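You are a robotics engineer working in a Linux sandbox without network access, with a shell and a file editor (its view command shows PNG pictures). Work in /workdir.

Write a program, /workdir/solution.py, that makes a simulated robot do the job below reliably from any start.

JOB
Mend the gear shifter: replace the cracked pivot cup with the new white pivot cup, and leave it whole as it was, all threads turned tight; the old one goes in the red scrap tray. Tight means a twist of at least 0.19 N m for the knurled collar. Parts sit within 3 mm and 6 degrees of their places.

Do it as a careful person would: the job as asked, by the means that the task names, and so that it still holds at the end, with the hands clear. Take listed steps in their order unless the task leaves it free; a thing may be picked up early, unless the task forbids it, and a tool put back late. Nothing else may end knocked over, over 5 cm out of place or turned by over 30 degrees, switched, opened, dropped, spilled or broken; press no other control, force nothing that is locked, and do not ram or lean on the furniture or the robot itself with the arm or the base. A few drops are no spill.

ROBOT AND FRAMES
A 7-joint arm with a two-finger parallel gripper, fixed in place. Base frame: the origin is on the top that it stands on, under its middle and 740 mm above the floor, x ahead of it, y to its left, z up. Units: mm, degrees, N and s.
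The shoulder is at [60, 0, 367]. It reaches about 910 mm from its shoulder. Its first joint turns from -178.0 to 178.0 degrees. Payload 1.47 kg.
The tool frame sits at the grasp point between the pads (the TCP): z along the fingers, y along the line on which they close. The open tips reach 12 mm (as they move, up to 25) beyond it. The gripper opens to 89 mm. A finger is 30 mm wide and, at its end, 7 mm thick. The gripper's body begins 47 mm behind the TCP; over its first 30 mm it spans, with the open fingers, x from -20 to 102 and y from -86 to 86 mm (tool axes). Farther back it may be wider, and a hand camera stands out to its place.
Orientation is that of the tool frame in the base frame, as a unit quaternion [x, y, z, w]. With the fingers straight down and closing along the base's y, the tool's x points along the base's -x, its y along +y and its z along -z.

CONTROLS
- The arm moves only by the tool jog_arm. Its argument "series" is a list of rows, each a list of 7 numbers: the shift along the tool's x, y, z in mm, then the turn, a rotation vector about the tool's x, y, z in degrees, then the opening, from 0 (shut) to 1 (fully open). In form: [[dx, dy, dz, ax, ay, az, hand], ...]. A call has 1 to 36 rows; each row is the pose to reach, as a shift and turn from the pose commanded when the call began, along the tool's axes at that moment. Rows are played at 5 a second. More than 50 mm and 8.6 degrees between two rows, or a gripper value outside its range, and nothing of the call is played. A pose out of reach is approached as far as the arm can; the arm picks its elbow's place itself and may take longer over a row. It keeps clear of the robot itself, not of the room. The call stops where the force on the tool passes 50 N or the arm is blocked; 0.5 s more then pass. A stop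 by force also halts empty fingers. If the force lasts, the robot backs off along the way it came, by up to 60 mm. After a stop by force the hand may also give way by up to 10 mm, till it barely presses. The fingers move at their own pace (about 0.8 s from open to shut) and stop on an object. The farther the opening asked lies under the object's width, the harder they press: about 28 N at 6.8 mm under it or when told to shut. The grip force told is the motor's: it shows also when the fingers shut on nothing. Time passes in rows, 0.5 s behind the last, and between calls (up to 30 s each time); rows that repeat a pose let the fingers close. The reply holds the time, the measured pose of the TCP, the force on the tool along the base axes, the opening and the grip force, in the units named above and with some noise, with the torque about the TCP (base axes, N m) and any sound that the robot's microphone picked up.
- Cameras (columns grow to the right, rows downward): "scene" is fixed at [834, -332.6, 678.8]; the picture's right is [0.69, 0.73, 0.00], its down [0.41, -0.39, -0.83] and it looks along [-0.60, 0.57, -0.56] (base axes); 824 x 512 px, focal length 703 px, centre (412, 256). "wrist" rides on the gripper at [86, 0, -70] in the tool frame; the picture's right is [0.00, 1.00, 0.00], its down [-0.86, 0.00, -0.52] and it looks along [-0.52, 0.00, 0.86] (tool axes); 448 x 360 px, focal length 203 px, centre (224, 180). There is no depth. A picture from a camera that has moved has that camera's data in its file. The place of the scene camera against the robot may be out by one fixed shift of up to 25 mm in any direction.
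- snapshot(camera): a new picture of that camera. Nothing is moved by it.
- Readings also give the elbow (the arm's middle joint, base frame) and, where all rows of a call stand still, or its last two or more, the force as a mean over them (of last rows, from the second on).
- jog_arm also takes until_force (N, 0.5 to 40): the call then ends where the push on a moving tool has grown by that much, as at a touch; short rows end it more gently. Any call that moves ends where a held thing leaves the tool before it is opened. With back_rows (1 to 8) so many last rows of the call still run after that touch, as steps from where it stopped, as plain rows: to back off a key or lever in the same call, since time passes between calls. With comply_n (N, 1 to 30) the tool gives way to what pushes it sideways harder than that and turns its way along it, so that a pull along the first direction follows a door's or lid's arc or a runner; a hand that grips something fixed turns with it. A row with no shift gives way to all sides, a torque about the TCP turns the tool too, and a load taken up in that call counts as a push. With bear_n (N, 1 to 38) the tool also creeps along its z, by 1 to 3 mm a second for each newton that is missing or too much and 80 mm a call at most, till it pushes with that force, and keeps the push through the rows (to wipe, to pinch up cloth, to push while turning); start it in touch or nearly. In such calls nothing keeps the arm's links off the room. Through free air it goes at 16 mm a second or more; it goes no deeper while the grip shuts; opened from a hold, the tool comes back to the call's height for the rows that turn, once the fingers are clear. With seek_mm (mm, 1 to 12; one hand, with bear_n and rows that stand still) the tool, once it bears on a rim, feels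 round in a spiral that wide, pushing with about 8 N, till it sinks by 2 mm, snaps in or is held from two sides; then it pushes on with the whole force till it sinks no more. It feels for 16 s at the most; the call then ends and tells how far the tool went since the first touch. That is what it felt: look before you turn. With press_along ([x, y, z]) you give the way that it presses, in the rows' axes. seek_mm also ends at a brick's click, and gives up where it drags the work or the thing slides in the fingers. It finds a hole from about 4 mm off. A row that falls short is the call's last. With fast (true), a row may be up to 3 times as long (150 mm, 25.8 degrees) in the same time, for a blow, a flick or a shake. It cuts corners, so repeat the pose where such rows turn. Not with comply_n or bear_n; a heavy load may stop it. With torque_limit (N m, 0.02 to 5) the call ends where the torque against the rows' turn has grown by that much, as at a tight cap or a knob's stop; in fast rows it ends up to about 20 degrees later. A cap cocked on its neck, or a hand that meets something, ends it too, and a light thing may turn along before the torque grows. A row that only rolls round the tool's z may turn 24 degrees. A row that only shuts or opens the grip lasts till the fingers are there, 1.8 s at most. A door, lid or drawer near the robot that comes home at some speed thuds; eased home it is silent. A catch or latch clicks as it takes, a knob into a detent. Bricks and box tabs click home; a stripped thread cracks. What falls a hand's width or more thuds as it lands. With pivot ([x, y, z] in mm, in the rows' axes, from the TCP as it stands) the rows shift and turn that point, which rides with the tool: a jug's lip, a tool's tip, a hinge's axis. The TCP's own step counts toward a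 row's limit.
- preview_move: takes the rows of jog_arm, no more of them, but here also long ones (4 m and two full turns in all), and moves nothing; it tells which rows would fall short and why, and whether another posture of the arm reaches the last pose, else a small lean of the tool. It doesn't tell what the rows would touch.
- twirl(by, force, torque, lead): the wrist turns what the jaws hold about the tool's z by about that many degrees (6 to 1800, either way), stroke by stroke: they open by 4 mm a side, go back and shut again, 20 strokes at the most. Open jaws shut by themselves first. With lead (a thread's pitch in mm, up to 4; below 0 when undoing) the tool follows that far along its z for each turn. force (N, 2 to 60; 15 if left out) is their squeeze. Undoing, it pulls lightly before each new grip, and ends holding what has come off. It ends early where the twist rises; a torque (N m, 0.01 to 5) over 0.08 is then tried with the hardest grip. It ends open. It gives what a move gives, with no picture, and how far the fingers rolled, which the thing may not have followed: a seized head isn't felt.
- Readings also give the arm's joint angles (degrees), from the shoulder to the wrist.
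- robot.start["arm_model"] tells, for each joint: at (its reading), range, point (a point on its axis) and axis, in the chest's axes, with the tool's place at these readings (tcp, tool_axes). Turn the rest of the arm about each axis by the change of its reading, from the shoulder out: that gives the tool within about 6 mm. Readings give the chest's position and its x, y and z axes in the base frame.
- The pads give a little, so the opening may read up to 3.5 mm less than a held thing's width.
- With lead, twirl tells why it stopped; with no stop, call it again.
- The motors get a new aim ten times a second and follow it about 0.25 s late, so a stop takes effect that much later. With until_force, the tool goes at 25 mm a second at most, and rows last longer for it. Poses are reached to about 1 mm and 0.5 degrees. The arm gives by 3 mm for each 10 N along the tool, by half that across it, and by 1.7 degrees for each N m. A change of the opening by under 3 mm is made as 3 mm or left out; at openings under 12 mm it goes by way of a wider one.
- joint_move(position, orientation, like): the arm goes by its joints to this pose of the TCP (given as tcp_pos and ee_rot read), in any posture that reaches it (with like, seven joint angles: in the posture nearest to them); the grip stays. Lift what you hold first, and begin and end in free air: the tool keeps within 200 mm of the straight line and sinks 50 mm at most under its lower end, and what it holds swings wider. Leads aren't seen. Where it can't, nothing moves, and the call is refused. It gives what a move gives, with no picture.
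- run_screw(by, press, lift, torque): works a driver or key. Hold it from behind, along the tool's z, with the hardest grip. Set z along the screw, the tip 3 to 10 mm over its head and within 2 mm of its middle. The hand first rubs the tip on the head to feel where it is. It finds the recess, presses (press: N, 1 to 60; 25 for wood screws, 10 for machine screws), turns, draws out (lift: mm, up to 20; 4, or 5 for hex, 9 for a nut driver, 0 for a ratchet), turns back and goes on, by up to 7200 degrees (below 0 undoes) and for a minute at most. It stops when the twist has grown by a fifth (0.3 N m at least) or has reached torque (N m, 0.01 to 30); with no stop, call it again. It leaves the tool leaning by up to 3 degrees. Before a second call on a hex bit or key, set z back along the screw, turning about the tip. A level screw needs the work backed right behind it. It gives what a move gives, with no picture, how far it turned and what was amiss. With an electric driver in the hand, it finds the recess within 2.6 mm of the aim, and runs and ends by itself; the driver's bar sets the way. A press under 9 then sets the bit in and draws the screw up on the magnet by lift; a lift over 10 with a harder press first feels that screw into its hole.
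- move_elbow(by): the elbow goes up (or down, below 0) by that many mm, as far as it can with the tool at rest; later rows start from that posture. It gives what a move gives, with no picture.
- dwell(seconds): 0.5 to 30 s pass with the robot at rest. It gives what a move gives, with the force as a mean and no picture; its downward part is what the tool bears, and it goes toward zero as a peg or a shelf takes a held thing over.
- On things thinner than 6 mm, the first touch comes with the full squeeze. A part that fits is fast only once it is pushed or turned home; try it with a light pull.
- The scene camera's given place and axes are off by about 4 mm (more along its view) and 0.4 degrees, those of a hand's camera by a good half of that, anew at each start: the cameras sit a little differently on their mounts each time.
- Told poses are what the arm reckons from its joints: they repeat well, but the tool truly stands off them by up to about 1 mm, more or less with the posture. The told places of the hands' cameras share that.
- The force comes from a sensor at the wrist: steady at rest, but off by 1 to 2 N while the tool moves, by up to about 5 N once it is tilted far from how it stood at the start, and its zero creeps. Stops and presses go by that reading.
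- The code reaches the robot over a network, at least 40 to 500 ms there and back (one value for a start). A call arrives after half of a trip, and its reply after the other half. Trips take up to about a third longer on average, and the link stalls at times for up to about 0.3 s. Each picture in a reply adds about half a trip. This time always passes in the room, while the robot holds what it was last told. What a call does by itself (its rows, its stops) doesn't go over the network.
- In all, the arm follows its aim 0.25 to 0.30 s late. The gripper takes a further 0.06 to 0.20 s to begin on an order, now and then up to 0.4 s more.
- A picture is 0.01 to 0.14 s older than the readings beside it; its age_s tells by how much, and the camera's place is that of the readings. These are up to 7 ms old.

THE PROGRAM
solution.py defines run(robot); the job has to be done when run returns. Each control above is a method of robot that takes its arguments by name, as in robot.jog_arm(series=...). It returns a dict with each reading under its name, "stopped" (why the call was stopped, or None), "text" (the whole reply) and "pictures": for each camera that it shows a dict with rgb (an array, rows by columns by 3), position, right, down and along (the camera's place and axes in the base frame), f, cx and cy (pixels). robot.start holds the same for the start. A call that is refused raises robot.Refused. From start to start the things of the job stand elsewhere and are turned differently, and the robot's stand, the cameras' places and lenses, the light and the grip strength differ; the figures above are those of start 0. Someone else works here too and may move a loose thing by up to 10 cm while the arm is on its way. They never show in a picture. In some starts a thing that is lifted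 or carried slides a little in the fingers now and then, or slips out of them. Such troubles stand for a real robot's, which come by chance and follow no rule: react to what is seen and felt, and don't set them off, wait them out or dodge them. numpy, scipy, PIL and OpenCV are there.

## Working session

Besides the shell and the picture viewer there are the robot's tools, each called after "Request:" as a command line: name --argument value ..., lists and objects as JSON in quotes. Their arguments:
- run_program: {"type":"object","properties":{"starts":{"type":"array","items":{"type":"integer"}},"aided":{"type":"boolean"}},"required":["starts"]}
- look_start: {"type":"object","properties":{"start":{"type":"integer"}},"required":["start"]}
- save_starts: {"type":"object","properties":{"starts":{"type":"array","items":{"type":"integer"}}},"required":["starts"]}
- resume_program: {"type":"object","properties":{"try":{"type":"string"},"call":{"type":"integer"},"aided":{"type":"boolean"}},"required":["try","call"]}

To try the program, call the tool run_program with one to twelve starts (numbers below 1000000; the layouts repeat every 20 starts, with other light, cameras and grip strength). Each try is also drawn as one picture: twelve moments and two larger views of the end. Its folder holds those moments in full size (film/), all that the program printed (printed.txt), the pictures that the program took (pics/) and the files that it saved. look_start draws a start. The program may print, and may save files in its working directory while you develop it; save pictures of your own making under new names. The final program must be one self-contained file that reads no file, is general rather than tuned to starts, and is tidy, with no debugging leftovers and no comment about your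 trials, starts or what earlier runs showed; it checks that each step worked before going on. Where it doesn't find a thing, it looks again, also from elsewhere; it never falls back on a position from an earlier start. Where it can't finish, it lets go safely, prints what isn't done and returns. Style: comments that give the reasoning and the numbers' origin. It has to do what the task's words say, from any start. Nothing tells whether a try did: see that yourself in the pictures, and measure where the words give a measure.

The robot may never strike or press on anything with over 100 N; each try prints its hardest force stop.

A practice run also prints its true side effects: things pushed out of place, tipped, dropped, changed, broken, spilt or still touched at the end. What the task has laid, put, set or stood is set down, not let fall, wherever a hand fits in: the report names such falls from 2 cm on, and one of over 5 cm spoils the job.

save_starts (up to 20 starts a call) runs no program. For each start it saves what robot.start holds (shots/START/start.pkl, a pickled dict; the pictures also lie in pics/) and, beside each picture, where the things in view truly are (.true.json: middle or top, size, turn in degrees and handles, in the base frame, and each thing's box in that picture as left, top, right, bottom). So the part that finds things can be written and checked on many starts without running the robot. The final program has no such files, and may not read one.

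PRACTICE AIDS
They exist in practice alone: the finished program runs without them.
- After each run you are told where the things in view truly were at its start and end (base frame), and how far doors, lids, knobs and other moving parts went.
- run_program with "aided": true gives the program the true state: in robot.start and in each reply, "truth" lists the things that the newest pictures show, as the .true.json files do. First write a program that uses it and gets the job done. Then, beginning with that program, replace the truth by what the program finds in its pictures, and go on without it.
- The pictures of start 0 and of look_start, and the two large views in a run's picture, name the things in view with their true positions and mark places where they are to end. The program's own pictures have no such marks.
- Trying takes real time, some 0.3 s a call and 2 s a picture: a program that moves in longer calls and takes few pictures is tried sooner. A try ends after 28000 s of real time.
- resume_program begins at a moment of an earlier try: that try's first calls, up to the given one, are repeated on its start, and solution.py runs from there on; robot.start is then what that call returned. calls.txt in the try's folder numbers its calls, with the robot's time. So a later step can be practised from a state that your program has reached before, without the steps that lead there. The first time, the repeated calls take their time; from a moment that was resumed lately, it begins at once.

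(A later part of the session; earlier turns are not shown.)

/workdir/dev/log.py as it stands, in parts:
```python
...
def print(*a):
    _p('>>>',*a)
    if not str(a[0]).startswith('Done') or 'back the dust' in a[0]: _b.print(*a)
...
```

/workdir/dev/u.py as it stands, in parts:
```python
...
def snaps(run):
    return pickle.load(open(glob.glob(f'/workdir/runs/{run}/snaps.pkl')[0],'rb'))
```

Request:
run_program --starts '[62,70,66,120,121,122,123,124,128,131,135,137]' --aided true

```text
start 62: the program ran to its end; ended at 561 s after 263 calls; force stops 0; side effects: none; picture: runs/015_start62/film.png
truly, at the start (base frame, mm): white pivot cup middle [541.0, 140.0, 15.0], turned 7.0 degrees; shift lever middle [380.0, 40.0, 102.0], turned 0.0 degrees; rubber dust boot middle [380.0, 40.0, 121.0], turned 0.0 degrees; knurled collar middle [380.0, 40.0, 94.0], turned 0.0 degrees; scrap top [60.0, 310.0, 4.0], turned 0.0 degrees
truly, at the end (base frame, mm): shift lever middle [380.0, 40.0, 102.0], turned 0.0 degrees; rubber dust boot middle [380.0, 40.0, 121.0], turned 1.0 degrees; knurled collar middle [380.0, 40.0, 94.0], turned -133.0 degrees; cracked pivot cup middle [59.0, 312.0, 19.0], turned 82.0 degrees; scrap top [60.0, 310.0, 4.0], turned 0.0 degrees; lever holder middle [650.0, 60.0, 20.0], turned 0.0 degrees; leaflet middle [420.0, 420.0, 133.0], turned -2.0 degrees
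Done: put back the dust boot.
cpu 20 snaps 35

start 70: the program ran to its end; ended at 563 s after 285 calls; force stops 0; side effects: none; picture: runs/015_start70/film.png
truly, at the start (base frame, mm): white pivot cup middle [426.0, -86.0, 15.0], turned -161.0 degrees; shift lever middle [262.0, -134.0, 102.0], turned -45.0 degrees; rubber dust boot middle [262.0, -134.0, 121.0], turned -45.0 degrees; knurled collar middle [262.0, -134.0, 94.0], turned -45.0 degrees; scrap top [226.0, 283.0, 4.0], turned -45.0 degrees; lever holder middle [467.0, -311.0, 20.0], turned -45.0 degrees
truly, at the end (base frame, mm): shift lever middle [262.0, -135.0, 102.0], turned -45.0 degrees; rubber dust boot middle [262.0, -134.0, 121.0], turned -46.0 degrees; knurled collar middle [262.0, -134.0, 94.0], turned -177.0 degrees; cracked pivot cup middle [245.0, 266.0, 19.0], turned -31.0 degrees; scrap top [226.0, 283.0, 4.0], turned -45.0 degrees; leaflet middle [527.0, 68.0, 133.0], turned -50.0 degrees; lever holder middle [467.0, -311.0, 20.0], turned -45.0 degrees
Done: put back the dust boot.
cpu 40 snaps 42

start 66: the program ran to its end; ended at 506 s after 258 calls; force stops 0; side effects: none; picture: runs/015_start66/film.png
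truly, at the start (base frame, mm): white pivot cup middle [137.0, -495.0, 15.0], turned 123.0 degrees; shift lever middle [-10.0, -380.0, 102.0], turned -90.0 degrees; rubber dust boot middle [-10.0, -380.0, 121.0], turned -90.0 degrees; knurled collar middle [-10.0, -380.0, 94.0], turned -90.0 degrees; scrap top [260.0, -60.0, 4.0], turned -90.0 degrees; leaflet middle [312.0, -489.0, 133.0], turned -89.0 degrees; lever holder middle [10.0, -650.0, 20.0], turned -90.0 degrees
truly, at the end (base frame, mm): shift lever middle [-10.0, -380.0, 102.0], turned -90.0 degrees; rubber dust boot middle [-10.0, -380.0, 121.0], turned -92.0 degrees; knurled collar middle [-10.0, -380.0, 94.0], turned 138.0 degrees; cracked pivot cup middle [263.0, -59.0, 19.0], turned -7.0 degrees; scrap top [260.0, -60.0, 4.0], turned -90.0 degrees; lever holder middle [10.0, -650.0, 20.0], turned -90.0 degrees; leaflet middle [312.0, -489.0, 133.0], turned -89.0 degrees
Done: put back the dust boot.
cpu 22 snaps 35

start 120: the program ran to its end; ended at 584 s after 261 calls; force stops 0; side effects: none; picture: runs/015_start120/film.png
truly, at the start (base frame, mm): white pivot cup middle [530.0, 184.0, 15.0], turned -166.0 degrees; shift lever middle [380.0, 90.0, 102.0], turned 0.0 degrees; rubber dust boot middle [380.0, 90.0, 121.0], turned 0.0 degrees; knurled collar middle [380.0, 90.0, 94.0], turned 0.0 degrees; scrap top [60.0, 360.0, 4.0], turned 0.0 degrees; lever holder middle [650.0, 110.0, 20.0], turned 0.0 degrees; leaflet middle [381.0, 419.0, 133.0], turned -1.0 degrees
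truly, at the end (base frame, mm): shift lever middle [380.0, 90.0, 102.0], turned 2.0 degrees; rubber dust boot middle [380.0, 90.0, 121.0], turned -1.0 degrees; knurled collar middle [380.0, 90.0, 94.0], turned -135.0 degrees; cracked pivot cup middle [59.0, 362.0, 19.0], turned 74.0 degrees; scrap top [60.0, 360.0, 4.0], turned 0.0 degrees; leaflet middle [381.0, 419.0, 133.0], turned -1.0 degrees; lever holder middle [650.0, 110.0, 20.0], turned 0.0 degrees
Done: put back the dust boot.
cpu 20 snaps 35

start 121: the program ran to its end; ended at 551 s after 266 calls; force stops 0; side effects: none; picture: runs/015_start121/film.png
truly, at the start (base frame, mm): white pivot cup middle [471.0, 189.0, 15.0], turned 19.0 degrees; shift lever middle [330.0, 90.0, 102.0], turned 0.0 degrees; rubber dust boot middle [330.0, 90.0, 121.0], turned 0.0 degrees; knurled collar middle [330.0, 90.0, 94.0], turned 0.0 degrees; scrap top [10.0, 360.0, 4.0], turned 0.0 degrees; red scrap tray middle [10.0, 360.0, 15.0], turned 0.0 degrees; leaflet middle [458.0, 348.0, 133.0], turned 5.0 degrees
truly, at the end (base frame, mm): shift lever middle [330.0, 90.0, 102.0], turned 2.0 degrees; rubber dust boot middle [330.0, 90.0, 121.0], turned 0.0 degrees; knurled collar middle [330.0, 90.0, 94.0], turned 23.0 degrees; cracked pivot cup middle [9.0, 360.0, 19.0], turned 79.0 degrees; scrap top [10.0, 360.0, 4.0], turned 0.0 degrees; leaflet middle [458.0, 348.0, 133.0], turned 5.0 degrees; lever holder middle [600.0, 110.0, 20.0], turned 0.0 degrees
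Done: put back the dust boot.
cpu 22 snaps 35

start 122: the program ran to its end; ended at 478 s after 259 calls; force stops 0; side effects: none; picture: runs/015_start122/film.png
truly, at the start (base frame, mm): white pivot cup middle [541.0, 140.0, 15.0], turned 7.0 degrees; shift lever middle [380.0, 40.0, 102.0], turned 0.0 degrees; rubber dust boot middle [380.0, 40.0, 121.0], turned 0.0 degrees; knurled collar middle [380.0, 40.0, 94.0], turned 0.0 degrees; scrap top [60.0, 310.0, 4.0], turned 0.0 degrees
truly, at the end (base frame, mm): shift lever middle [380.0, 40.0, 102.0], turned 0.0 degrees; rubber dust boot middle [380.0, 40.0, 121.0], turned 1.0 degrees; knurled collar middle [380.0, 40.0, 94.0], turned -132.0 degrees; cracked pivot cup middle [59.0, 313.0, 19.0], turned 83.0 degrees; scrap top [60.0, 310.0, 4.0], turned 0.0 degrees; lever holder middle [650.0, 60.0, 20.0], turned 0.0 degrees; leaflet middle [420.0, 420.0, 133.0], turned -2.0 degrees
Done: put back the dust boot.
cpu 21 snaps 35

start 123: the program ran to its end; ended at 656 s after 286 calls; force stops 0; side effects: none; picture: runs/015_start123/film.png
truly, at the start (base frame, mm): white pivot cup middle [670.0, -259.0, 15.0], turned 41.0 degrees; shift lever middle [262.0, -134.0, 102.0], turned -45.0 degrees; rubber dust boot middle [262.0, -134.0, 121.0], turned -45.0 degrees; knurled collar middle [262.0, -134.0, 94.0], turned -45.0 degrees; scrap top [226.0, 283.0, 4.0], turned -45.0 degrees; leaflet middle [510.0, 3.0, 133.0], turned -49.0 degrees; lever holder middle [467.0, -311.0, 20.0], turned -45.0 degrees
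truly, at the end (base frame, mm): shift lever middle [262.0, -135.0, 102.0], turned -45.0 degrees; rubber dust boot middle [261.0, -134.0, 121.0], turned -43.0 degrees; knurled collar middle [262.0, -134.0, 94.0], turned -176.0 degrees; cracked pivot cup middle [245.0, 264.0, 19.0], turned -31.0 degrees; scrap top [226.0, 283.0, 4.0], turned -45.0 degrees; leaflet middle [510.0, 3.0, 133.0], turned -49.0 degrees; lever holder middle [467.0, -311.0, 20.0], turned -45.0 degrees
Done: put back the dust boot.
cpu 40 snaps 42

start 124: the program ran to its end; ended at 661 s after 328 calls; force stops 0; side effects: none; picture: runs/015_start124/film.png
truly, at the start (base frame, mm): white pivot cup middle [205.0, -513.0, 15.0], turned 29.0 degrees; shift lever middle [-10.0, -380.0, 102.0], turned -90.0 degrees; rubber dust boot middle [-10.0, -380.0, 121.0], turned -90.0 degrees; knurled collar middle [-10.0, -380.0, 94.0], turned -90.0 degrees; scrap top [260.0, -60.0, 4.0], turned -90.0 degrees; leaflet middle [366.0, -404.0, 133.0], turned -93.0 degrees; red scrap tray middle [260.0, -60.0, 15.0], turned -90.0 degrees
truly, at the end (base frame, mm): shift lever middle [-10.0, -380.0, 102.0], turned -90.0 degrees; rubber dust boot middle [-10.0, -380.0, 121.0], turned -92.0 degrees; knurled collar middle [-10.0, -380.0, 94.0], turned 86.0 degrees; cracked pivot cup middle [264.0, -59.0, 19.0], turned -67.0 degrees; scrap top [260.0, -60.0, 4.0], turned -90.0 degrees; lever holder middle [10.0, -650.0, 20.0], turned -90.0 degrees; leaflet middle [366.0, -404.0, 133.0], turned -93.0 degrees
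Attempt 1 failed: the arm fell short (out of reach).
Attempt 2 failed: the part slipped out of the fingers.
Attempt 1 failed: something is in the way to the collar.
Done: put back the dust boot.
cpu 40 snaps 54

start 128: the program ran to its end; ended at 355 s after 170 calls; force stops 0; side effects: none; picture: runs/015_start128/film.png
truly, at the start (base frame, mm): white pivot cup middle [91.0, -697.0, 15.0], turned -178.0 degrees; shift lever middle [-10.0, -380.0, 102.0], turned -90.0 degrees; rubber dust boot middle [-10.0, -380.0, 121.0], turned -90.0 degrees; knurled collar middle [-10.0, -380.0, 94.0], turned -90.0 degrees; scrap top [260.0, -60.0, 4.0], turned -90.0 degrees; leaflet middle [337.0, -400.0, 133.0], turned -99.0 degrees
truly, at the end (base frame, mm): white pivot cup middle [91.0, -697.0, 15.0], turned -178.0 degrees; shift lever middle [10.0, -650.0, 68.0], turned -83.0 degrees; blue seat ring middle [10.0, -649.0, 67.0], turned -83.0 degrees; rubber dust boot middle [149.0, -374.0, 21.0], turned -37.0 degrees; knurled collar middle [-112.0, -573.0, 18.0], turned -5.0 degrees; cracked pivot cup middle [262.0, -58.0, 19.0], turned -7.0 degrees; scrap top [260.0, -60.0, 4.0], turned -90.0 degrees; lever holder middle [10.0, -650.0, 20.0], turned -90.0 degrees; leaflet middle [337.0, -400.0, 133.0], turned -99.0 degrees
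Attempt 1 failed: the arm fell short (out of reach).
Attempt 2 failed: the arm fell short (out of reach).
Attempt 3 failed: the arm fell short (out of reach).
Attempt 4 failed: the arm fell short (out of reach).
Attempt 5 failed: the arm fell short (out of reach).
Not done: put in the white cup; put back the lever with its seat ring; screw the collar on tight; put back the dust boot.
The hand could not be taken clear: the arm fell short (out of reach).
cpu 17 snaps 23

start 131: the program ran to its end; ended at 496 s after 259 calls; force stops 0; side effects: none; picture: runs/015_start131/film.png
truly, at the start (base frame, mm): white pivot cup middle [386.0, -110.0, 15.0], turned 7.0 degrees; shift lever middle [262.0, -134.0, 102.0], turned -45.0 degrees; rubber dust boot middle [262.0, -134.0, 121.0], turned -45.0 degrees; knurled collar middle [262.0, -134.0, 94.0], turned -45.0 degrees; scrap top [226.0, 283.0, 4.0], turned -45.0 degrees; lever holder middle [467.0, -311.0, 20.0], turned -45.0 degrees; leaflet middle [554.0, -14.0, 133.0], turned -54.0 degrees
truly, at the end (base frame, mm): shift lever middle [262.0, -134.0, 102.0], turned -45.0 degrees; rubber dust boot middle [262.0, -134.0, 121.0], turned -43.0 degrees; knurled collar middle [262.0, -134.0, 94.0], turned -177.0 degrees; cracked pivot cup middle [228.0, 285.0, 19.0], turned 48.0 degrees; scrap top [226.0, 283.0, 4.0], turned -45.0 degrees; leaflet middle [554.0, -14.0, 133.0], turned -54.0 degrees; lever holder middle [467.0, -311.0, 20.0], turned -45.0 degrees
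Done: put back the dust boot.
cpu 22 snaps 35

start 135: the program ran to its end; ended at 591 s after 273 calls; force stops 0; side effects: none; picture: runs/015_start135/film.png
truly, at the start (base frame, mm): white pivot cup middle [267.0, 133.0, 15.0], turned -78.0 degrees; shift lever middle [254.0, 410.0, 102.0], turned -135.0 degrees; rubber dust boot middle [254.0, 410.0, 121.0], turned -135.0 degrees; knurled collar middle [254.0, 410.0, 94.0], turned -135.0 degrees; scrap top [672.0, 446.0, 4.0], turned -135.0 degrees; leaflet middle [499.0, 172.0, 133.0], turned -134.0 degrees
truly, at the end (base frame, mm): shift lever middle [254.0, 410.0, 102.0], turned -134.0 degrees; rubber dust boot middle [254.0, 410.0, 121.0], turned -134.0 degrees; knurled collar middle [254.0, 410.0, 94.0], turned 93.0 degrees; cracked pivot cup middle [642.0, 415.0, 19.0], turned -149.0 degrees; scrap top [672.0, 446.0, 4.0], turned -135.0 degrees; lever holder middle [78.0, 205.0, 20.0], turned -135.0 degrees; leaflet middle [499.0, 172.0, 133.0], turned -134.0 degrees
Done: put back the dust boot.
cpu 36 snaps 39

start 137: the program ran to its end; ended at 404 s after 176 calls; force stops 0; side effects: sh cup is still touched; picture: runs/015_start137/film.png
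truly, at the start (base frame, mm): white pivot cup middle [-6.0, -284.0, 15.0], turned 104.0 degrees; shift lever middle [481.0, -184.0, 102.0], turned 135.0 degrees; rubber dust boot middle [481.0, -184.0, 121.0], turned 135.0 degrees; knurled collar middle [481.0, -184.0, 94.0], turned 135.0 degrees; scrap top [516.0, -601.0, 4.0], turned 135.0 degrees; leaflet middle [210.0, -443.0, 133.0], turned 132.0 degrees; red scrap tray middle [516.0, -601.0, 15.0], turned 135.0 degrees
truly, at the end (base frame, mm): white pivot cup middle [135.0, -184.0, 144.0], turned -173.0 degrees; shift lever middle [275.0, -7.0, 68.0], turned 157.0 degrees; blue seat ring middle [275.0, -7.0, 67.0], turned 157.0 degrees; rubber dust boot middle [460.0, -404.0, 21.0], turned 113.0 degrees; knurled collar middle [360.0, -304.0, 18.0], turned -155.0 degrees; cracked pivot cup middle [486.0, -571.0, 19.0], turned 120.0 degrees; scrap top [516.0, -601.0, 4.0], turned 135.0 degrees; lever holder middle [276.0, -7.0, 20.0], turned 135.0 degrees; leaflet middle [210.0, -443.0, 133.0], turned 132.0 degrees
Attempt 1 failed: the arm fell short (out of reach).
Attempt 2 failed: the arm fell short (out of reach).
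Attempt 3 failed: the arm fell short (out of reach).
Attempt 4 failed: the arm fell short (out of reach).
Attempt 5 failed: the arm fell short (out of reach).
Not done: put in the white cup; put back the lever with its seat ring; screw the collar on tight; put back the dust boot.
The hand could not be taken clear: the arm fell short (out of reach).
cpu 49 snaps 25
```

```bash
cd /workdir && for r in 128 137 124; do echo == $r; grep -v "  T " runs/015_start$r/log.txt | grep -m2 -B9 -A6 "Attempt 1" | cut -c1-250; done; grep -B6 "Attempt 2" runs/015_start124/log.txt | cut -c1-250; python3 dev/sum.py 015 | head -12
```

```text
== 128
#148 snap 22 wrist
   FIT cracked cup 1 views [261.6, -58.2, 4.0] tilt 0.0 yaw 83 q 0.76
>>> Done: put the cracked cup in the scrap tray.
  > pick white cup
#149 jog_a  t 319.0 [262.4, -58.8, 108.9] yaw 163 lean 0 0 F [-0.16, 0.31, 0.31] Tz -0.01 w 50.9 0.0 q [48, 22, -80, 158, -128, -28, 119]
   PLAN ([93.2, -697.8, 45.0], 'roll -45', [0.0, 0.0, 0.0]) gap 24 0.7s
   PLAN [183, 0] gap 52 0.1s
#150 jog_a  t 325.7 [127.3, -567.2, 183.2] yaw 132 lean 0 0 F [0.0, 0.4, 0.3] Tz 0.0 w 50.9 0.1 q [-75, 78, -58, 26, -123, -88, 131] out of reach, approached as far as the arm can: row 25 (row 25: the arm is stretched; short by 24.0 mm and 1.0
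#151 dwell {'seconds': 1.0} t 327.5 [127.5, -567.4, 183.4] yaw 132 lean 0 0 F [-0.09, 0.39, 0.27] Tz 0.0 w 50.9 0.1 q [-75, 78, -58, 26, -123, -88, 131]
>>> Attempt 1 failed: the arm fell short (out of reach).
  > regroup
#152 jog_a  t 329.1 [127.5, -567.4, 183.3] yaw 132 lean 0 0 F [-0.07, 0.37, 0.24] Tz 0.0 w 70.7 0.1 q [-75, 78, -58, 26, -123, -88, 131]
#153 jog_a  t 330.9 [128.0, -565.7, 215.2] yaw 133 lean -0 0 F [-0.1, 0.3, 0.2] Tz 0.0 w 70.7 0.2 q [-74, 77, -69, 26, -114, -92, 129]
  > review
   PLAN [480, 0] gap 243 0.1s
#154 jog_a  t 332.1 [128.0, -565.8, 215.3] yaw 133 lean -0 0 F [-0.1, 0.2, 0.2] Tz -0.01 w 70.7 0.0 q [-74, 77, -69, 26, -114, -92, 129] out of reach, approached as far as the arm can: row 1 (row 1: joint 6 at its end (1 is at the shoulder); short
== 137
   FIT white cup 1 views [-5.7, -285.2, 0.0] tilt 0.0 yaw 0 q 0.71
#158 jog_a  t 348.2 [-7.2, -280.8, 44.3] yaw -73 lean 0 -15 F [-0.2, -0.5, -0.3] Tz 0.03 w 51.1 0.1 q [-47, 25, -44, 157, 118, 23, 50]
#159 jog_a  t 349.8 [-7.4, -280.6, 44.2] yaw -73 lean 0 -15 F [-0.19, -0.42, -0.31] Tz 0.02 w 30.1 28.3 q [-47, 25, -44, 157, 118, 23, 50]
#160 jog_a {'until_force': 15} t 353.1 [-7.0, -280.1, 104.2] yaw -73 lean 0 -15 F [-0.2, -0.6, -0.5] Tz 0.01 w 30.1 27.9 q [-45, 1, -47, 165, 86, 5, 75]
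  > park
   PLAN ([425.9, 16.9, 44.3], 'roll 0', [0.0, -15.0, -0.0]) gap 44 0.1s
   PLAN [202, 0] gap 14 2.7s
#161 jog_a  t 361.5 [131.9, -184.9, 173.3] yaw 9 lean -0 -15 F [-0.1, -0.6, -0.6] Tz 0.03 w 30.1 27.6 q [-87, -45, 8, 181, 28, 48, 69] out of reach, approached as far as the arm can: row 17 (row 17: the arm would meet the robot's body; short by 
#162 dwell {'seconds': 1.0} t 363.2 [131.4, -185.0, 173.5] yaw 9 lean -0 -15 F [-0.06, -0.65, -0.43] Tz 0.04 w 30.1 27.9 q [-88, -46, 8, 181, 28, 48, 69]
>>> Attempt 1 failed: the arm fell short (out of reach).
  > regroup
#163 jog_a {'until_force': 15} t 366.4 [131.6, -184.9, 233.6] yaw 9 lean -0 -15 F [-0.2, -0.6, -0.5] Tz 0.03 w 30.1 27.6 q [-91, -57, 6, 175, 23, 66, 74]
  > review
   PLAN [480, 0] gap 51 0.1s
#164 jog_a  t 371.0 [131.8, -184.7, 174.4] yaw 9 lean 0 -15 F [-0.2, -0.5, -0.3] Tz 0.03 w 30.1 27.7 q [-87, -46, 8, 181, 28, 48, 70] out of reach, approached as far as the arm can: row 4 (row 4: the arm would meet the robot's body; short by 4.
#165 dwell {'seconds': 1.0} t 372.7 [131.8, -184.7, 174.2] yaw 9 lean -0 -15 F [-0.08, -0.53, -0.35] Tz 0.03 w 30.1 28.0 q [-87, -46, 8, 181, 28, 48, 70]
== 124
#136 jog_a {'until_force': 4} t 261.9 [-9.9, -380.0, 110.8] yaw 80 lean 0 0 F [0.1, -0.2, 0.3] Tz 0.0 w 51.3 0.1 q [-98, 11, -2, 147, 1, 22, -1]
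#137 jog_a  t 262.7 [-9.9, -380.0, 110.9] yaw 80 lean 0 0 F [0.07, -0.3, 0.24] Tz -0.02 w 51.3 0.0 q [-98, 11, -2, 147, 1, 22, -1]
#138 jog_a  t 264.2 [-9.9, -380.0, 111.0] yaw 80 lean 0 0 F [0.02, -0.25, 0.33] Tz -0.02 w 29.9 28.2 q [-98, 11, -2, 147, 1, 22, -1]
#139 jog_a {'until_force': 15} t 267.3 [-10.3, -380.1, 171.3] yaw 80 lean 0 0 F [0.0, -0.1, -0.1] Tz -0.01 w 29.9 27.6 q [-97, 0, -4, 146, 0, 34, 0]
   PLAN ([258.1, -62.0, 49.0], 'roll 0', [0.0, 0.0, 0.0]) gap 25 0.4s
   PLAN ([258.1, -62.0, 49.0], 'roll 0', [0.0, 0.0, 0.0]) gap 25 0.4s
   PLAN [202, 0] gap 35 0.1s
#140 jog_a  t 274.2 [205.6, -124.6, 143.9] yaw 140 lean 0 0 F [0.0, -0.4, 0.1] Tz 0.0 w 29.9 27.7 q [-11, -48, -50, 181, -51, 47, 30] out of reach, approached as far as the arm can: row 19 (row 19: the arm would meet the robot's body; short by 
#141 dwell {'seconds': 1.0} t 275.9 [205.4, -124.2, 143.5] yaw 140 lean 0 0 F [0.02, -0.37, 0.29] Tz 0.0 w 29.9 27.8 q [-11, -47, -50, 181, -51, 46, 30]
>>> Attempt 1 failed: the arm fell short (out of reach).
  > regroup
#142 jog_a {'until_force': 15} t 279.0 [205.4, -123.8, 203.7] yaw 140 lean 0 0 F [0.2, -0.2, 0.1] Tz -0.01 w 29.9 28.0 q [-11, -65, -39, 177, -38, 67, 28]
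  > review
   PLAN [480, 100] gap 23 0.3s
#143 jog_a  t 289.8 [182.8, -302.1, 119.2] yaw 180 lean 0 0 F [0.1, -0.1, 0.2] Tz -0.01 w 29.9 28.1 q [17, -50, -95, 152, -72, 52, -18]
#144 jog_a  t 292.7 [-10.3, -378.9, 170.0] yaw -131 lean 0 -0 F [0.6, -0.3, 0.2] Tz 0.0 w 29.9 27.8 q [-9, -60, -88, 140, -68, 68, -102]
--
   PLAN ([149.0, -613.2, 47.0], 'roll 0', [0.0, 0.0, 0.0]) gap 50 0.4s
   PLAN [217, 0] gap 34 0.0s
#233 jog_a  t 474.6 [149.1, -613.7, 216.9] yaw 98 lean -0 -0 F [-0.3, -0.5, 0.2] Tz -0.01 w 71.3 0.0 q [-81, 35, -1, 86, 0, 59, 0]
#234 joint  t 475.6 [149.3, -613.2, 216.7] yaw 98 lean -0 -0 F [-0.1, -0.6, 0.3] Tz -0.01 w 71.3 0.0 q [-81, 35, -1, 86, 0, 59, 0]
#235 jog_a  t 477.0 [148.9, -613.3, 107.6] yaw 98 lean -0 -0 F [-0.4, -0.8, 0.6] Tz -0.03 w 71.3 0.1 q [-81, 45, -1, 89, 1, 46, -1]
#236 snap 41 wrist
   FIT collar 1 views [148.9, -613.2, 0.0] tilt 0.0 yaw 19 q 0.68
#237 jog_a  t 478.2 [149.0, -612.8, 107.4] yaw 98 lean -0 -0 F [0.0, -0.5, 0.2] Tz -0.02 w 71.3 0.0 q [-81, 45, -1, 89, 1, 46, -1]
#238 jog_a {'until_force': 4} t 481.4 [148.7, -613.8, 54.8] yaw 98 lean 0 -0 F [-0.5, -0.2, 1.4] Tz -0.02 w 71.3 0.0 q [-81, 51, -1, 88, 2, 41, -1] stopped in row 12: the force on the tool changed by as much as was asked; the commanded pose now lies 
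>>> Attempt 1 failed: something is in the way to the collar.
  > regroup
#239 jog_a  t 482.9 [149.3, -613.8, 54.7] yaw 98 lean 0 -0 F [-0.03, -0.39, 0.29] Tz -0.01 w 88.7 0.0 q [-80, 51, -1, 88, 2, 41, -1]
#240 jog_a  t 486.4 [148.9, -612.7, 214.3] yaw 98 lean 0 -0 F [0.0, -0.2, 0.2] Tz -0.01 w 88.7 0.0 q [-79, 35, -3, 87, 2, 58, -1]
  > review
   PLAN [480, 0] gap 174 0.1s
#241 jog_a  t 493.6 [-9.6, -380.1, 479.8] yaw -130 lean -0 0 F [0.2, -0.8, 0.2] Tz -0.01 w 88.7 0.0 q [-90, -17, -8, 109, -2, 88, -148]
   FIT white cup 6 views [208.0, -514.0, 0.0] tilt 0.0 yaw 0 q 0.65
  > park
   PLAN ([-111.2, -573.4, 45.0], 'roll 0', [0.0, 0.0, 0.0]) gap 51 0.1s
   PLAN [480, 0] gap 193 0.1s
#158 jog_a  t 324.5 [-89.4, -528.6, 100.3] yaw 45 lean -0 -0 F [0.3, -0.2, 0.2] Tz 0.01 w 0.0 22.6 q [-136, 40, 32, 108, -31, 42, 50] stopped in row 30: the held thing left the tool; the commanded pose is now the measured one
#159 dwell {'seconds': 1.0} t 326.1 [-89.4, -528.6, 100.2] yaw 45 lean -0 -0 F [0.2, -0.32, 0.2] Tz 0.0 w 0.0 22.4 q [-136, 40, 32, 108, -31, 41, 50]
>>> Attempt 2 failed: the part slipped out of the fingers.
015_start120 steps 9 Tz 0.32 F 3 gaps |
015_start121 steps 9 Tz 0.32 F 7 gaps | seek5
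015_start122 steps 9 Tz 0.34 F 4 gaps |
015_start123 steps 9 Tz 0.32 F 7 gaps 4:14 4:14 | search5:white cup seek5
015_start124 steps 9 Tz 0.31 F 4 gaps | short4 [4 the arm fell short (out of reach).] [4 the part slipped out of the fingers.] search4:cracked cup [7 something is in the way to the collar.]
015_start128 steps 5 Tz F 2 gaps | short5 [5 the arm fell short (out of reach).] short5 [5 the arm fell short (out of reach).] short5 [5 the arm fell short (out of reach).] short5 [5 the arm fell short (out of reach).] short5 [5 the arm fell short (out of reach).] [5 he white cup; put back the lever with its seat r] short5
015_start131 steps 9 Tz 0.31 F 7 gaps | seek5
015_start135 steps 9 Tz 0.32 F 5 gaps 4:6 4:6 | search3:lever seek5
015_start137 steps 5 Tz F 2 gaps 4:5 4:5 5:8 5:10 5:14 | short5 [5 the arm fell short (out of reach).] short5 [5 the arm fell short (out of reach).] short5 [5 the arm fell short (out of reach).] short5 [5 the arm fell short (out of reach).] short5 [5 the arm fell short (out of reach).] [5 he white cup; put back the lever with its seat r] short5
015_start62 steps 9 Tz 0.33 F 3 gaps |
015_start66 steps 9 Tz 0.31 F 7 gaps | [4 D it found no way there; nothing moved] seek5
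015_start70 steps 9 Tz 0.34 F 7 gaps 4:14 4:14 | search5:white cup seek5
```

```bash
cd /workdir && sed -n '/^#135 /,/^#149 /p' runs/015_start128/log.txt | cut -c1-200; echo; sed -n '/^#232 /,/^#256 /p' runs/015_start124/log.txt | grep "  T \|FIT\|snap" | cut -c1-150; echo; sed -n '/^#139 /,/^#166 /p' runs/015_start124/log.txt | cut -c1-150; grep -B12 -A22 "search lever" runs/015_start135/log.txt | grep -v "^#.*jog\|joint\|PLAN" | cut -c1-150; python3 -c "
import pickle; d=pickle.load(open('runs/015_start128/snaps.pkl','rb')); print(d['start']['arm_model'])"
```

```text
#135 jog_a  t 282.9 [-9.9, -379.6, 170.7] yaw 80 lean 0 0 F [-0.22, 0.35, 0.27] Tz 0.01 w 51.2 0.1 q [-93, 0, -7, 146, 0, 34, 0]
#136 jog_a {'until_force': 4} t 286.1 [-9.6, -380.1, 111.1] yaw 80 lean 0 0 F [-0.3, 0.4, 0.4] Tz 0.01 w 51.2 0.0 q [-98, 11, -2, 146, 1, 22, -1]
#137 jog_a  t 287.2 [-9.6, -380.0, 111.3] yaw 80 lean -0 0 F [-0.3, 0.44, 0.32] Tz 0.01 w 51.2 0.1 q [-98, 11, -2, 146, 1, 22, -1]
#138 jog_a  t 288.8 [-9.6, -380.0, 111.3] yaw 80 lean -0 0 F [-0.43, 0.46, 0.49] Tz 0.01 w 30.1 26.9 q [-98, 11, -2, 146, 1, 22, -1]
#139 jog_a {'until_force': 15} t 292.1 [-9.4, -380.0, 171.0] yaw 80 lean -0 0 F [-0.1, 0.5, 0.1] Tz 0.0 w 30.1 26.6 q [-97, 1, -4, 146, 0, 34, 0]
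   PLAN ([257.9, -62.1, 49.0], 'roll -0', [0.0, 0.0, 0.0]) gap 26 0.4s
   PLAN ([257.9, -62.1, 49.0], 'roll -0', [0.0, 0.0, 0.0]) gap 26 0.4s
   PLAN [202, 0] gap 46 0.1s
#140 jog_a  t 299.8 [257.8, -62.2, 183.0] yaw 163 lean -0 0 F [-0.2, 0.4, 0.0] Tz -0.01 w 30.1 26.4 q [-2, -46, -22, 178, -22, 48, 14]
#141 joint  t 301.9 [258.0, -62.2, 182.8] yaw 163 lean -0 0 F [-0.2, 0.4, 0.3] Tz 0.0 w 30.1 26.9 q [-41, -49, 34, 177, 32, 51, -22]
#142 jog_a  t 303.5 [258.1, -62.3, 129.0] yaw 163 lean -0 0 F [0.4, 0.0, 0.1] Tz 0.0 w 30.1 26.0 q [-32, -28, 24, 181, 25, 27, -15]
#143 snap 21 wrist
      T cracked pivot cup [257.0, -62.0, 98.0] -7.0 0 [84.0, 113.0]
   FIT scrap tray 1 views [262.9, -58.5, 0.0] tilt 0.0 yaw 90 q 0.79
  > lower
#144 jog_a  t 305.0 [262.7, -58.3, 128.7] yaw 163 lean -0 0 F [-0.6, 0.0, 0.3] Tz 0.0 w 30.1 27.3 q [-31, -27, 25, 180, 25, 26, -14]
#145 jog_a {'until_force': 4} t 312.8 [263.3, -58.7, 48.7] yaw 163 lean 0 0 F [-0.1, 0.3, 0.1] Tz 0.0 w 30.1 27.3 q [-4, 12, -24, 175, -39, -8, 28] stopped in row 35: the force on the tool changed by 
  > let_go cracked cup
#146 jog_a  t 314.5 [262.8, -58.6, 48.6] yaw 163 lean 0 0 F [-0.19, 0.36, 0.13] Tz 0.0 w 50.9 0.0 q [-4, 12, -24, 175, -39, -8, 28]
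#147 jog_a  t 317.3 [262.3, -59.1, 109.1] yaw 163 lean 0 0 F [-0.4, 0.1, 0.3] Tz 0.0 w 50.9 0.0 q [48, 22, -80, 158, -128, -28, 119]
#148 snap 22 wrist
      T cracked pivot cup [262.0, -58.0, 19.0] -7.0 0 [4.0, 33.0]
   FIT cracked cup 1 views [261.6, -58.2, 4.0] tilt 0.0 yaw 83 q 0.76
>>> Done: put the cracked cup in the scrap tray.
  > pick white cup
#149 jog_a  t 319.0 [262.4, -58.8, 108.9] yaw 163 lean 0 0 F [-0.16, 0.31, 0.31] Tz -0.01 w 50.9 0.0 q [48, 22, -80, 158, -128, -28, 119]

#236 snap 41 wrist
   FIT collar 1 views [148.9, -613.2, 0.0] tilt 0.0 yaw 19 q 0.68
#243 snap 42 wrist
      T knurled collar [200.0, -604.0, 18.0] 19.0 0 [0.0, 36.0]
#245 snap 43 wrist
#247 snap 44 wrist
#249 snap 45 wrist
#251 snap 46 wrist
#253 snap 47 wrist
   FIT scrap tray 6 views [258.2, -62.2, 0.0] tilt 0.0 yaw 90 q 0.77
   FIT lever holder 6 views [10.8, -650.5, 0.0] tilt 0.0 yaw -0 q 0.79
   FIT dust boot 6 views [169.0, -313.4, 0.0] tilt 0.0 yaw 30 q 0.90
   FIT collar 6 views [200.6, -603.7, 0.0] tilt 0.0 yaw 19 q 0.79
   FIT cracked cup 6 views [268.3, -55.1, 0.0] tilt 0.0 yaw 64 q 0.54

#139 jog_a {'until_force': 15} t 267.3 [-10.3, -380.1, 171.3] yaw 80 lean 0 0 F [0.0, -0.1, -0.1] Tz -0.01 w 29.9 27.6 q [-97, 0, -4, 146, 0, 34, 0]
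   PLAN ([258.1, -62.0, 49.0], 'roll 0', [0.0, 0.0, 0.0]) gap 25 0.4s
   PLAN ([258.1, -62.0, 49.0], 'roll 0', [0.0, 0.0, 0.0]) gap 25 0.4s
   PLAN [202, 0] gap 35 0.1s
#140 jog_a  t 274.2 [205.6, -124.6, 143.9] yaw 140 lean 0 0 F [0.0, -0.4, 0.1] Tz 0.0 w 29.9 27.7 q [-11, -48, -50, 181, -51, 47, 30] out of reach, ap
#141 dwell {'seconds': 1.0} t 275.9 [205.4, -124.2, 143.5] yaw 140 lean 0 0 F [0.02, -0.37, 0.29] Tz 0.0 w 29.9 27.8 q [-11, -47, -50, 181, -51, 46, 3
>>> Attempt 1 failed: the arm fell short (out of reach).
  > regroup
#142 jog_a {'until_force': 15} t 279.0 [205.4, -123.8, 203.7] yaw 140 lean 0 0 F [0.2, -0.2, 0.1] Tz -0.01 w 29.9 28.0 q [-11, -65, -39, 177, -38, 67,
  > review
   PLAN [480, 100] gap 23 0.3s
#143 jog_a  t 289.8 [182.8, -302.1, 119.2] yaw 180 lean 0 0 F [0.1, -0.1, 0.2] Tz -0.01 w 29.9 28.1 q [17, -50, -95, 152, -72, 52, -18]
#144 jog_a  t 292.7 [-10.3, -378.9, 170.0] yaw -131 lean 0 -0 F [0.6, -0.3, 0.2] Tz 0.0 w 29.9 27.8 q [-9, -60, -88, 140, -68, 68, -102]
#145 joint  t 295.6 [-9.8, -379.5, 169.8] yaw -130 lean -0 -0 F [0.0, -0.3, 0.2] Tz -0.01 w 29.9 28.2 q [-89, 1, -11, 146, 0, 33, -150]
#146 jog_a  t 298.6 [-9.9, -379.4, 479.3] yaw -130 lean -0 -0 F [0.3, -0.3, -0.1] Tz -0.01 w 29.9 28.4 q [-87, -17, -11, 109, -3, 88, -147]
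#147 snap 21 wrist
      T cracked pivot cup [-10.0, -380.0, 449.0] 60.0 0 [435.0, 464.0]
#148 jog_a  t 301.3 [-10.1, -380.0, 480.1] yaw 170 lean -0 -0 F [0.0, -0.5, 0.1] Tz 0.0 w 29.9 27.6 q [-95, -17, -4, 109, -1, 88, -89]
#149 snap 22 wrist
      T cracked pivot cup [-10.0, -380.0, 449.0] 0.0 0 [435.0, 464.0]
#150 jog_a  t 303.8 [-10.4, -380.2, 480.0] yaw 110 lean -0 -0 F [0.3, -0.3, 0.3] Tz 0.0 w 29.9 27.8 q [-103, -17, 2, 109, 0, 88, -31]
#151 snap 23 wrist
      T cracked pivot cup [-10.0, -380.0, 449.0] -60.0 0 [435.0, 464.0]
#152 jog_a  t 306.3 [-9.7, -380.4, 480.1] yaw 50 lean -0 -0 F [0.0, -0.3, 0.0] Tz 0.0 w 29.9 28.1 q [-111, -17, 8, 109, 2, 88, 28]
#153 snap 24 wrist
      T cracked pivot cup [-10.0, -380.0, 450.0] -120.0 0 [435.0, 464.0]
#154 jog_a  t 308.8 [-9.8, -380.2, 480.2] yaw -11 lean -0 -0 F [0.2, -0.4, 0.2] Tz 0.0 w 29.9 27.5 q [-119, -18, 15, 109, 5, 88, 86]
#155 snap 25 wrist
      T cracked pivot cup [-10.0, -380.0, 450.0] 180.0 0 [435.0, 464.0]
#156 jog_a  t 311.2 [-9.9, -380.1, 479.7] yaw -70 lean -0 -0 F [0.2, -0.4, 0.3] Tz 0.0 w 29.9 27.3 q [-127, -18, 22, 109, 7, 88, 143]
#157 snap 26 wrist
      T cracked pivot cup [-10.0, -380.0, 449.0] 120.0 0 [435.0, 464.0]
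   FIT scrap tray 6 views [258.8, -61.9, 0.0] tilt 0.0 yaw 90 q 0.79
   FIT lever holder 6 views [10.4, -650.8, 0.0] tilt 0.0 yaw -1 q 0.70
   FIT dust boot 6 views [169.0, -313.2, 0.0] tilt 0.0 yaw 30 q 0.90
   FIT collar 6 views [149.1, -613.1, 0.0] tilt 0.0 yaw 19 q 0.74
   FIT lever 6 views [10.1, -650.5, 4.0] tilt 0.0 yaw 6 q 0.54
   FIT white cup 6 views [208.0, -514.0, 0.0] tilt 0.0 yaw 0 q 0.65
  > park
   PLAN ([-111.2, -573.4, 45.0], 'roll 0', [0.0, 0.0, 0.0]) gap 51 0.1s
   PLAN [480, 0] gap 193 0.1s
#158 jog_a  t 324.5 [-89.4, -528.6, 100.3] yaw 45 lean -0 -0 F [0.3, -0.2, 0.2] Tz 0.01 w 0.0 22.6 q [-136, 40, 32, 108, -31, 42, 50] stopped in row 3
#159 dwell {'seconds': 1.0} t 326.1 [-89.4, -528.6, 100.2] yaw 45 lean -0 -0 F [0.2, -0.32, 0.2] Tz 0.0 w 0.0 22.4 q [-136, 40, 32, 108, -31, 41, 50]
>>> Attempt 2 failed: the part slipped out of the fingers.
  > regroup
#160 jog_a  t 327.6 [-89.4, -528.6, 100.2] yaw 45 lean -0 -0 F [0.21, -0.33, 0.17] Tz 0.01 w 20.0 0.0 q [-136, 40, 32, 108, -31, 41, 50]
#161 jog_a  t 330.2 [-89.0, -528.4, 215.2] yaw 45 lean -0 -0 F [0.1, -0.6, 0.2] Tz 0.0 w 20.0 0.0 q [-140, 28, 39, 106, -21, 54, 43]
  > search cracked cup
  > inspect cracked cup
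   PLAN ([-89.3, -528.4, 124.5], 'roll 100', [0.0, 0.0, 0.0]) gap 70 0.0s
   PLAN [215, 0] gap 139 0.0s
#162 jog_a  t 333.2 [-89.5, -528.5, 215.3] yaw -26 lean -0 0 F [0.1, -0.5, 0.1] Tz 0.01 w 20.0 0.0 q [-130, 25, 27, 107, -14, 52, 109]
#163 joint  t 334.7 [-89.8, -528.4, 215.1] yaw -26 lean -0 0 F [0.3, -0.4, -0.1] Tz 0.0 w 20.0 0.1 q [-103, 22, -4, 107, 2, 51, 99]
#164 jog_a  t 336.2 [-89.3, -528.4, 124.6] yaw -26 lean -0 0 F [0.1, -0.5, -0.1] Tz 0.0 w 20.0 0.1 q [-102, 32, -4, 109, 4, 39, 98]
#165 snap 27 wrist
      T cracked pivot cup [-39.0, -515.0, 15.0] -136.0 0 [0.0, 29.0]
#166 dwell {'seconds': 3} t 340.1 [-89.4, -528.4, 124.6] yaw -26 lean -0 0 F [0.21, -0.51, 0.07] Tz 0.0 w 20.0 0.1 q [-102, 32, -4, 109, 4, 39, 98]
      T blue seat ring [55.0, 350.0, 144.0] -108.0 1 [138.0, 150.0]
   FIT collar 1 views [54.9, 349.2, 0.0] tilt 0.0 yaw 26 q 0.77
  > lower
  > let_go lever
#129 snap 19 wrist
      T shift lever [55.0, 348.0, 64.0] -108.0 0 [0.0, 129.0]
      T blue seat ring [55.0, 348.0, 63.0] -108.0 0 [57.0, 69.0]
   FIT lever 1 views [54.5, 348.6, 0.0] tilt 0.0 yaw 26 q 0.66
  > search lever
  > inspect lever
#133 snap 20 wrist
#134 dwell {'seconds': 3} t 286.9 [54.7, 348.3, 174.4] yaw 11 lean 0 0 F [0.23, -0.49, 0.1] Tz 0.0 w 33.1 0.1 q [92, -7, -1, 153, 0, 34, -100]
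#135 snap 21 wrist
#139 snap 22 wrist
#143 snap 23 wrist
   FIT lever 3 views [54.6, 347.7, -0.3] tilt 0.0 yaw 26 q 0.72
{'at': [-66.03, -22.14, 5.17, 130.26, 2.04, 71.8, 118.1], 'range': [[-175.0, 175.0], [-116.0, 118.0], [-175.0, 175.0], [-3.0, 181.0], [-175.0, 175.0], [-95.0, 178.0], [-175.0, 175.0]], 'point': [[60.0, 0.0, 0.0], [60.0, 0.0, 0.0], [15.1, 100.9, 271.4], [39.1, 58.6, 291.1], [206.3, -248.4, 257.8], [206.3, -248.4, 257.8], [242.1, -315.5, 160.8]], 'axis': [[0.0, 0.0, 1.0], [0.9138, 0.4062, 0.0], [-0.1531, 0.3444, 0.9262], [0.8762, 0.4808, -0.0339], [0.4477, -0.8379, -0.3122], [0.882, 0.4713, -0.0001], [0.0, -0.0002, -1.0]], 'slides': [False, False, False, False, False, False, False], 'tcp': [242.1, -315.5, 11.0], 'tool_axes': [[-1.0, -0.0002, 0.0], [-0.0002, 1.0, -0.0002], [0.0, -0.0002, -1.0]]}
```

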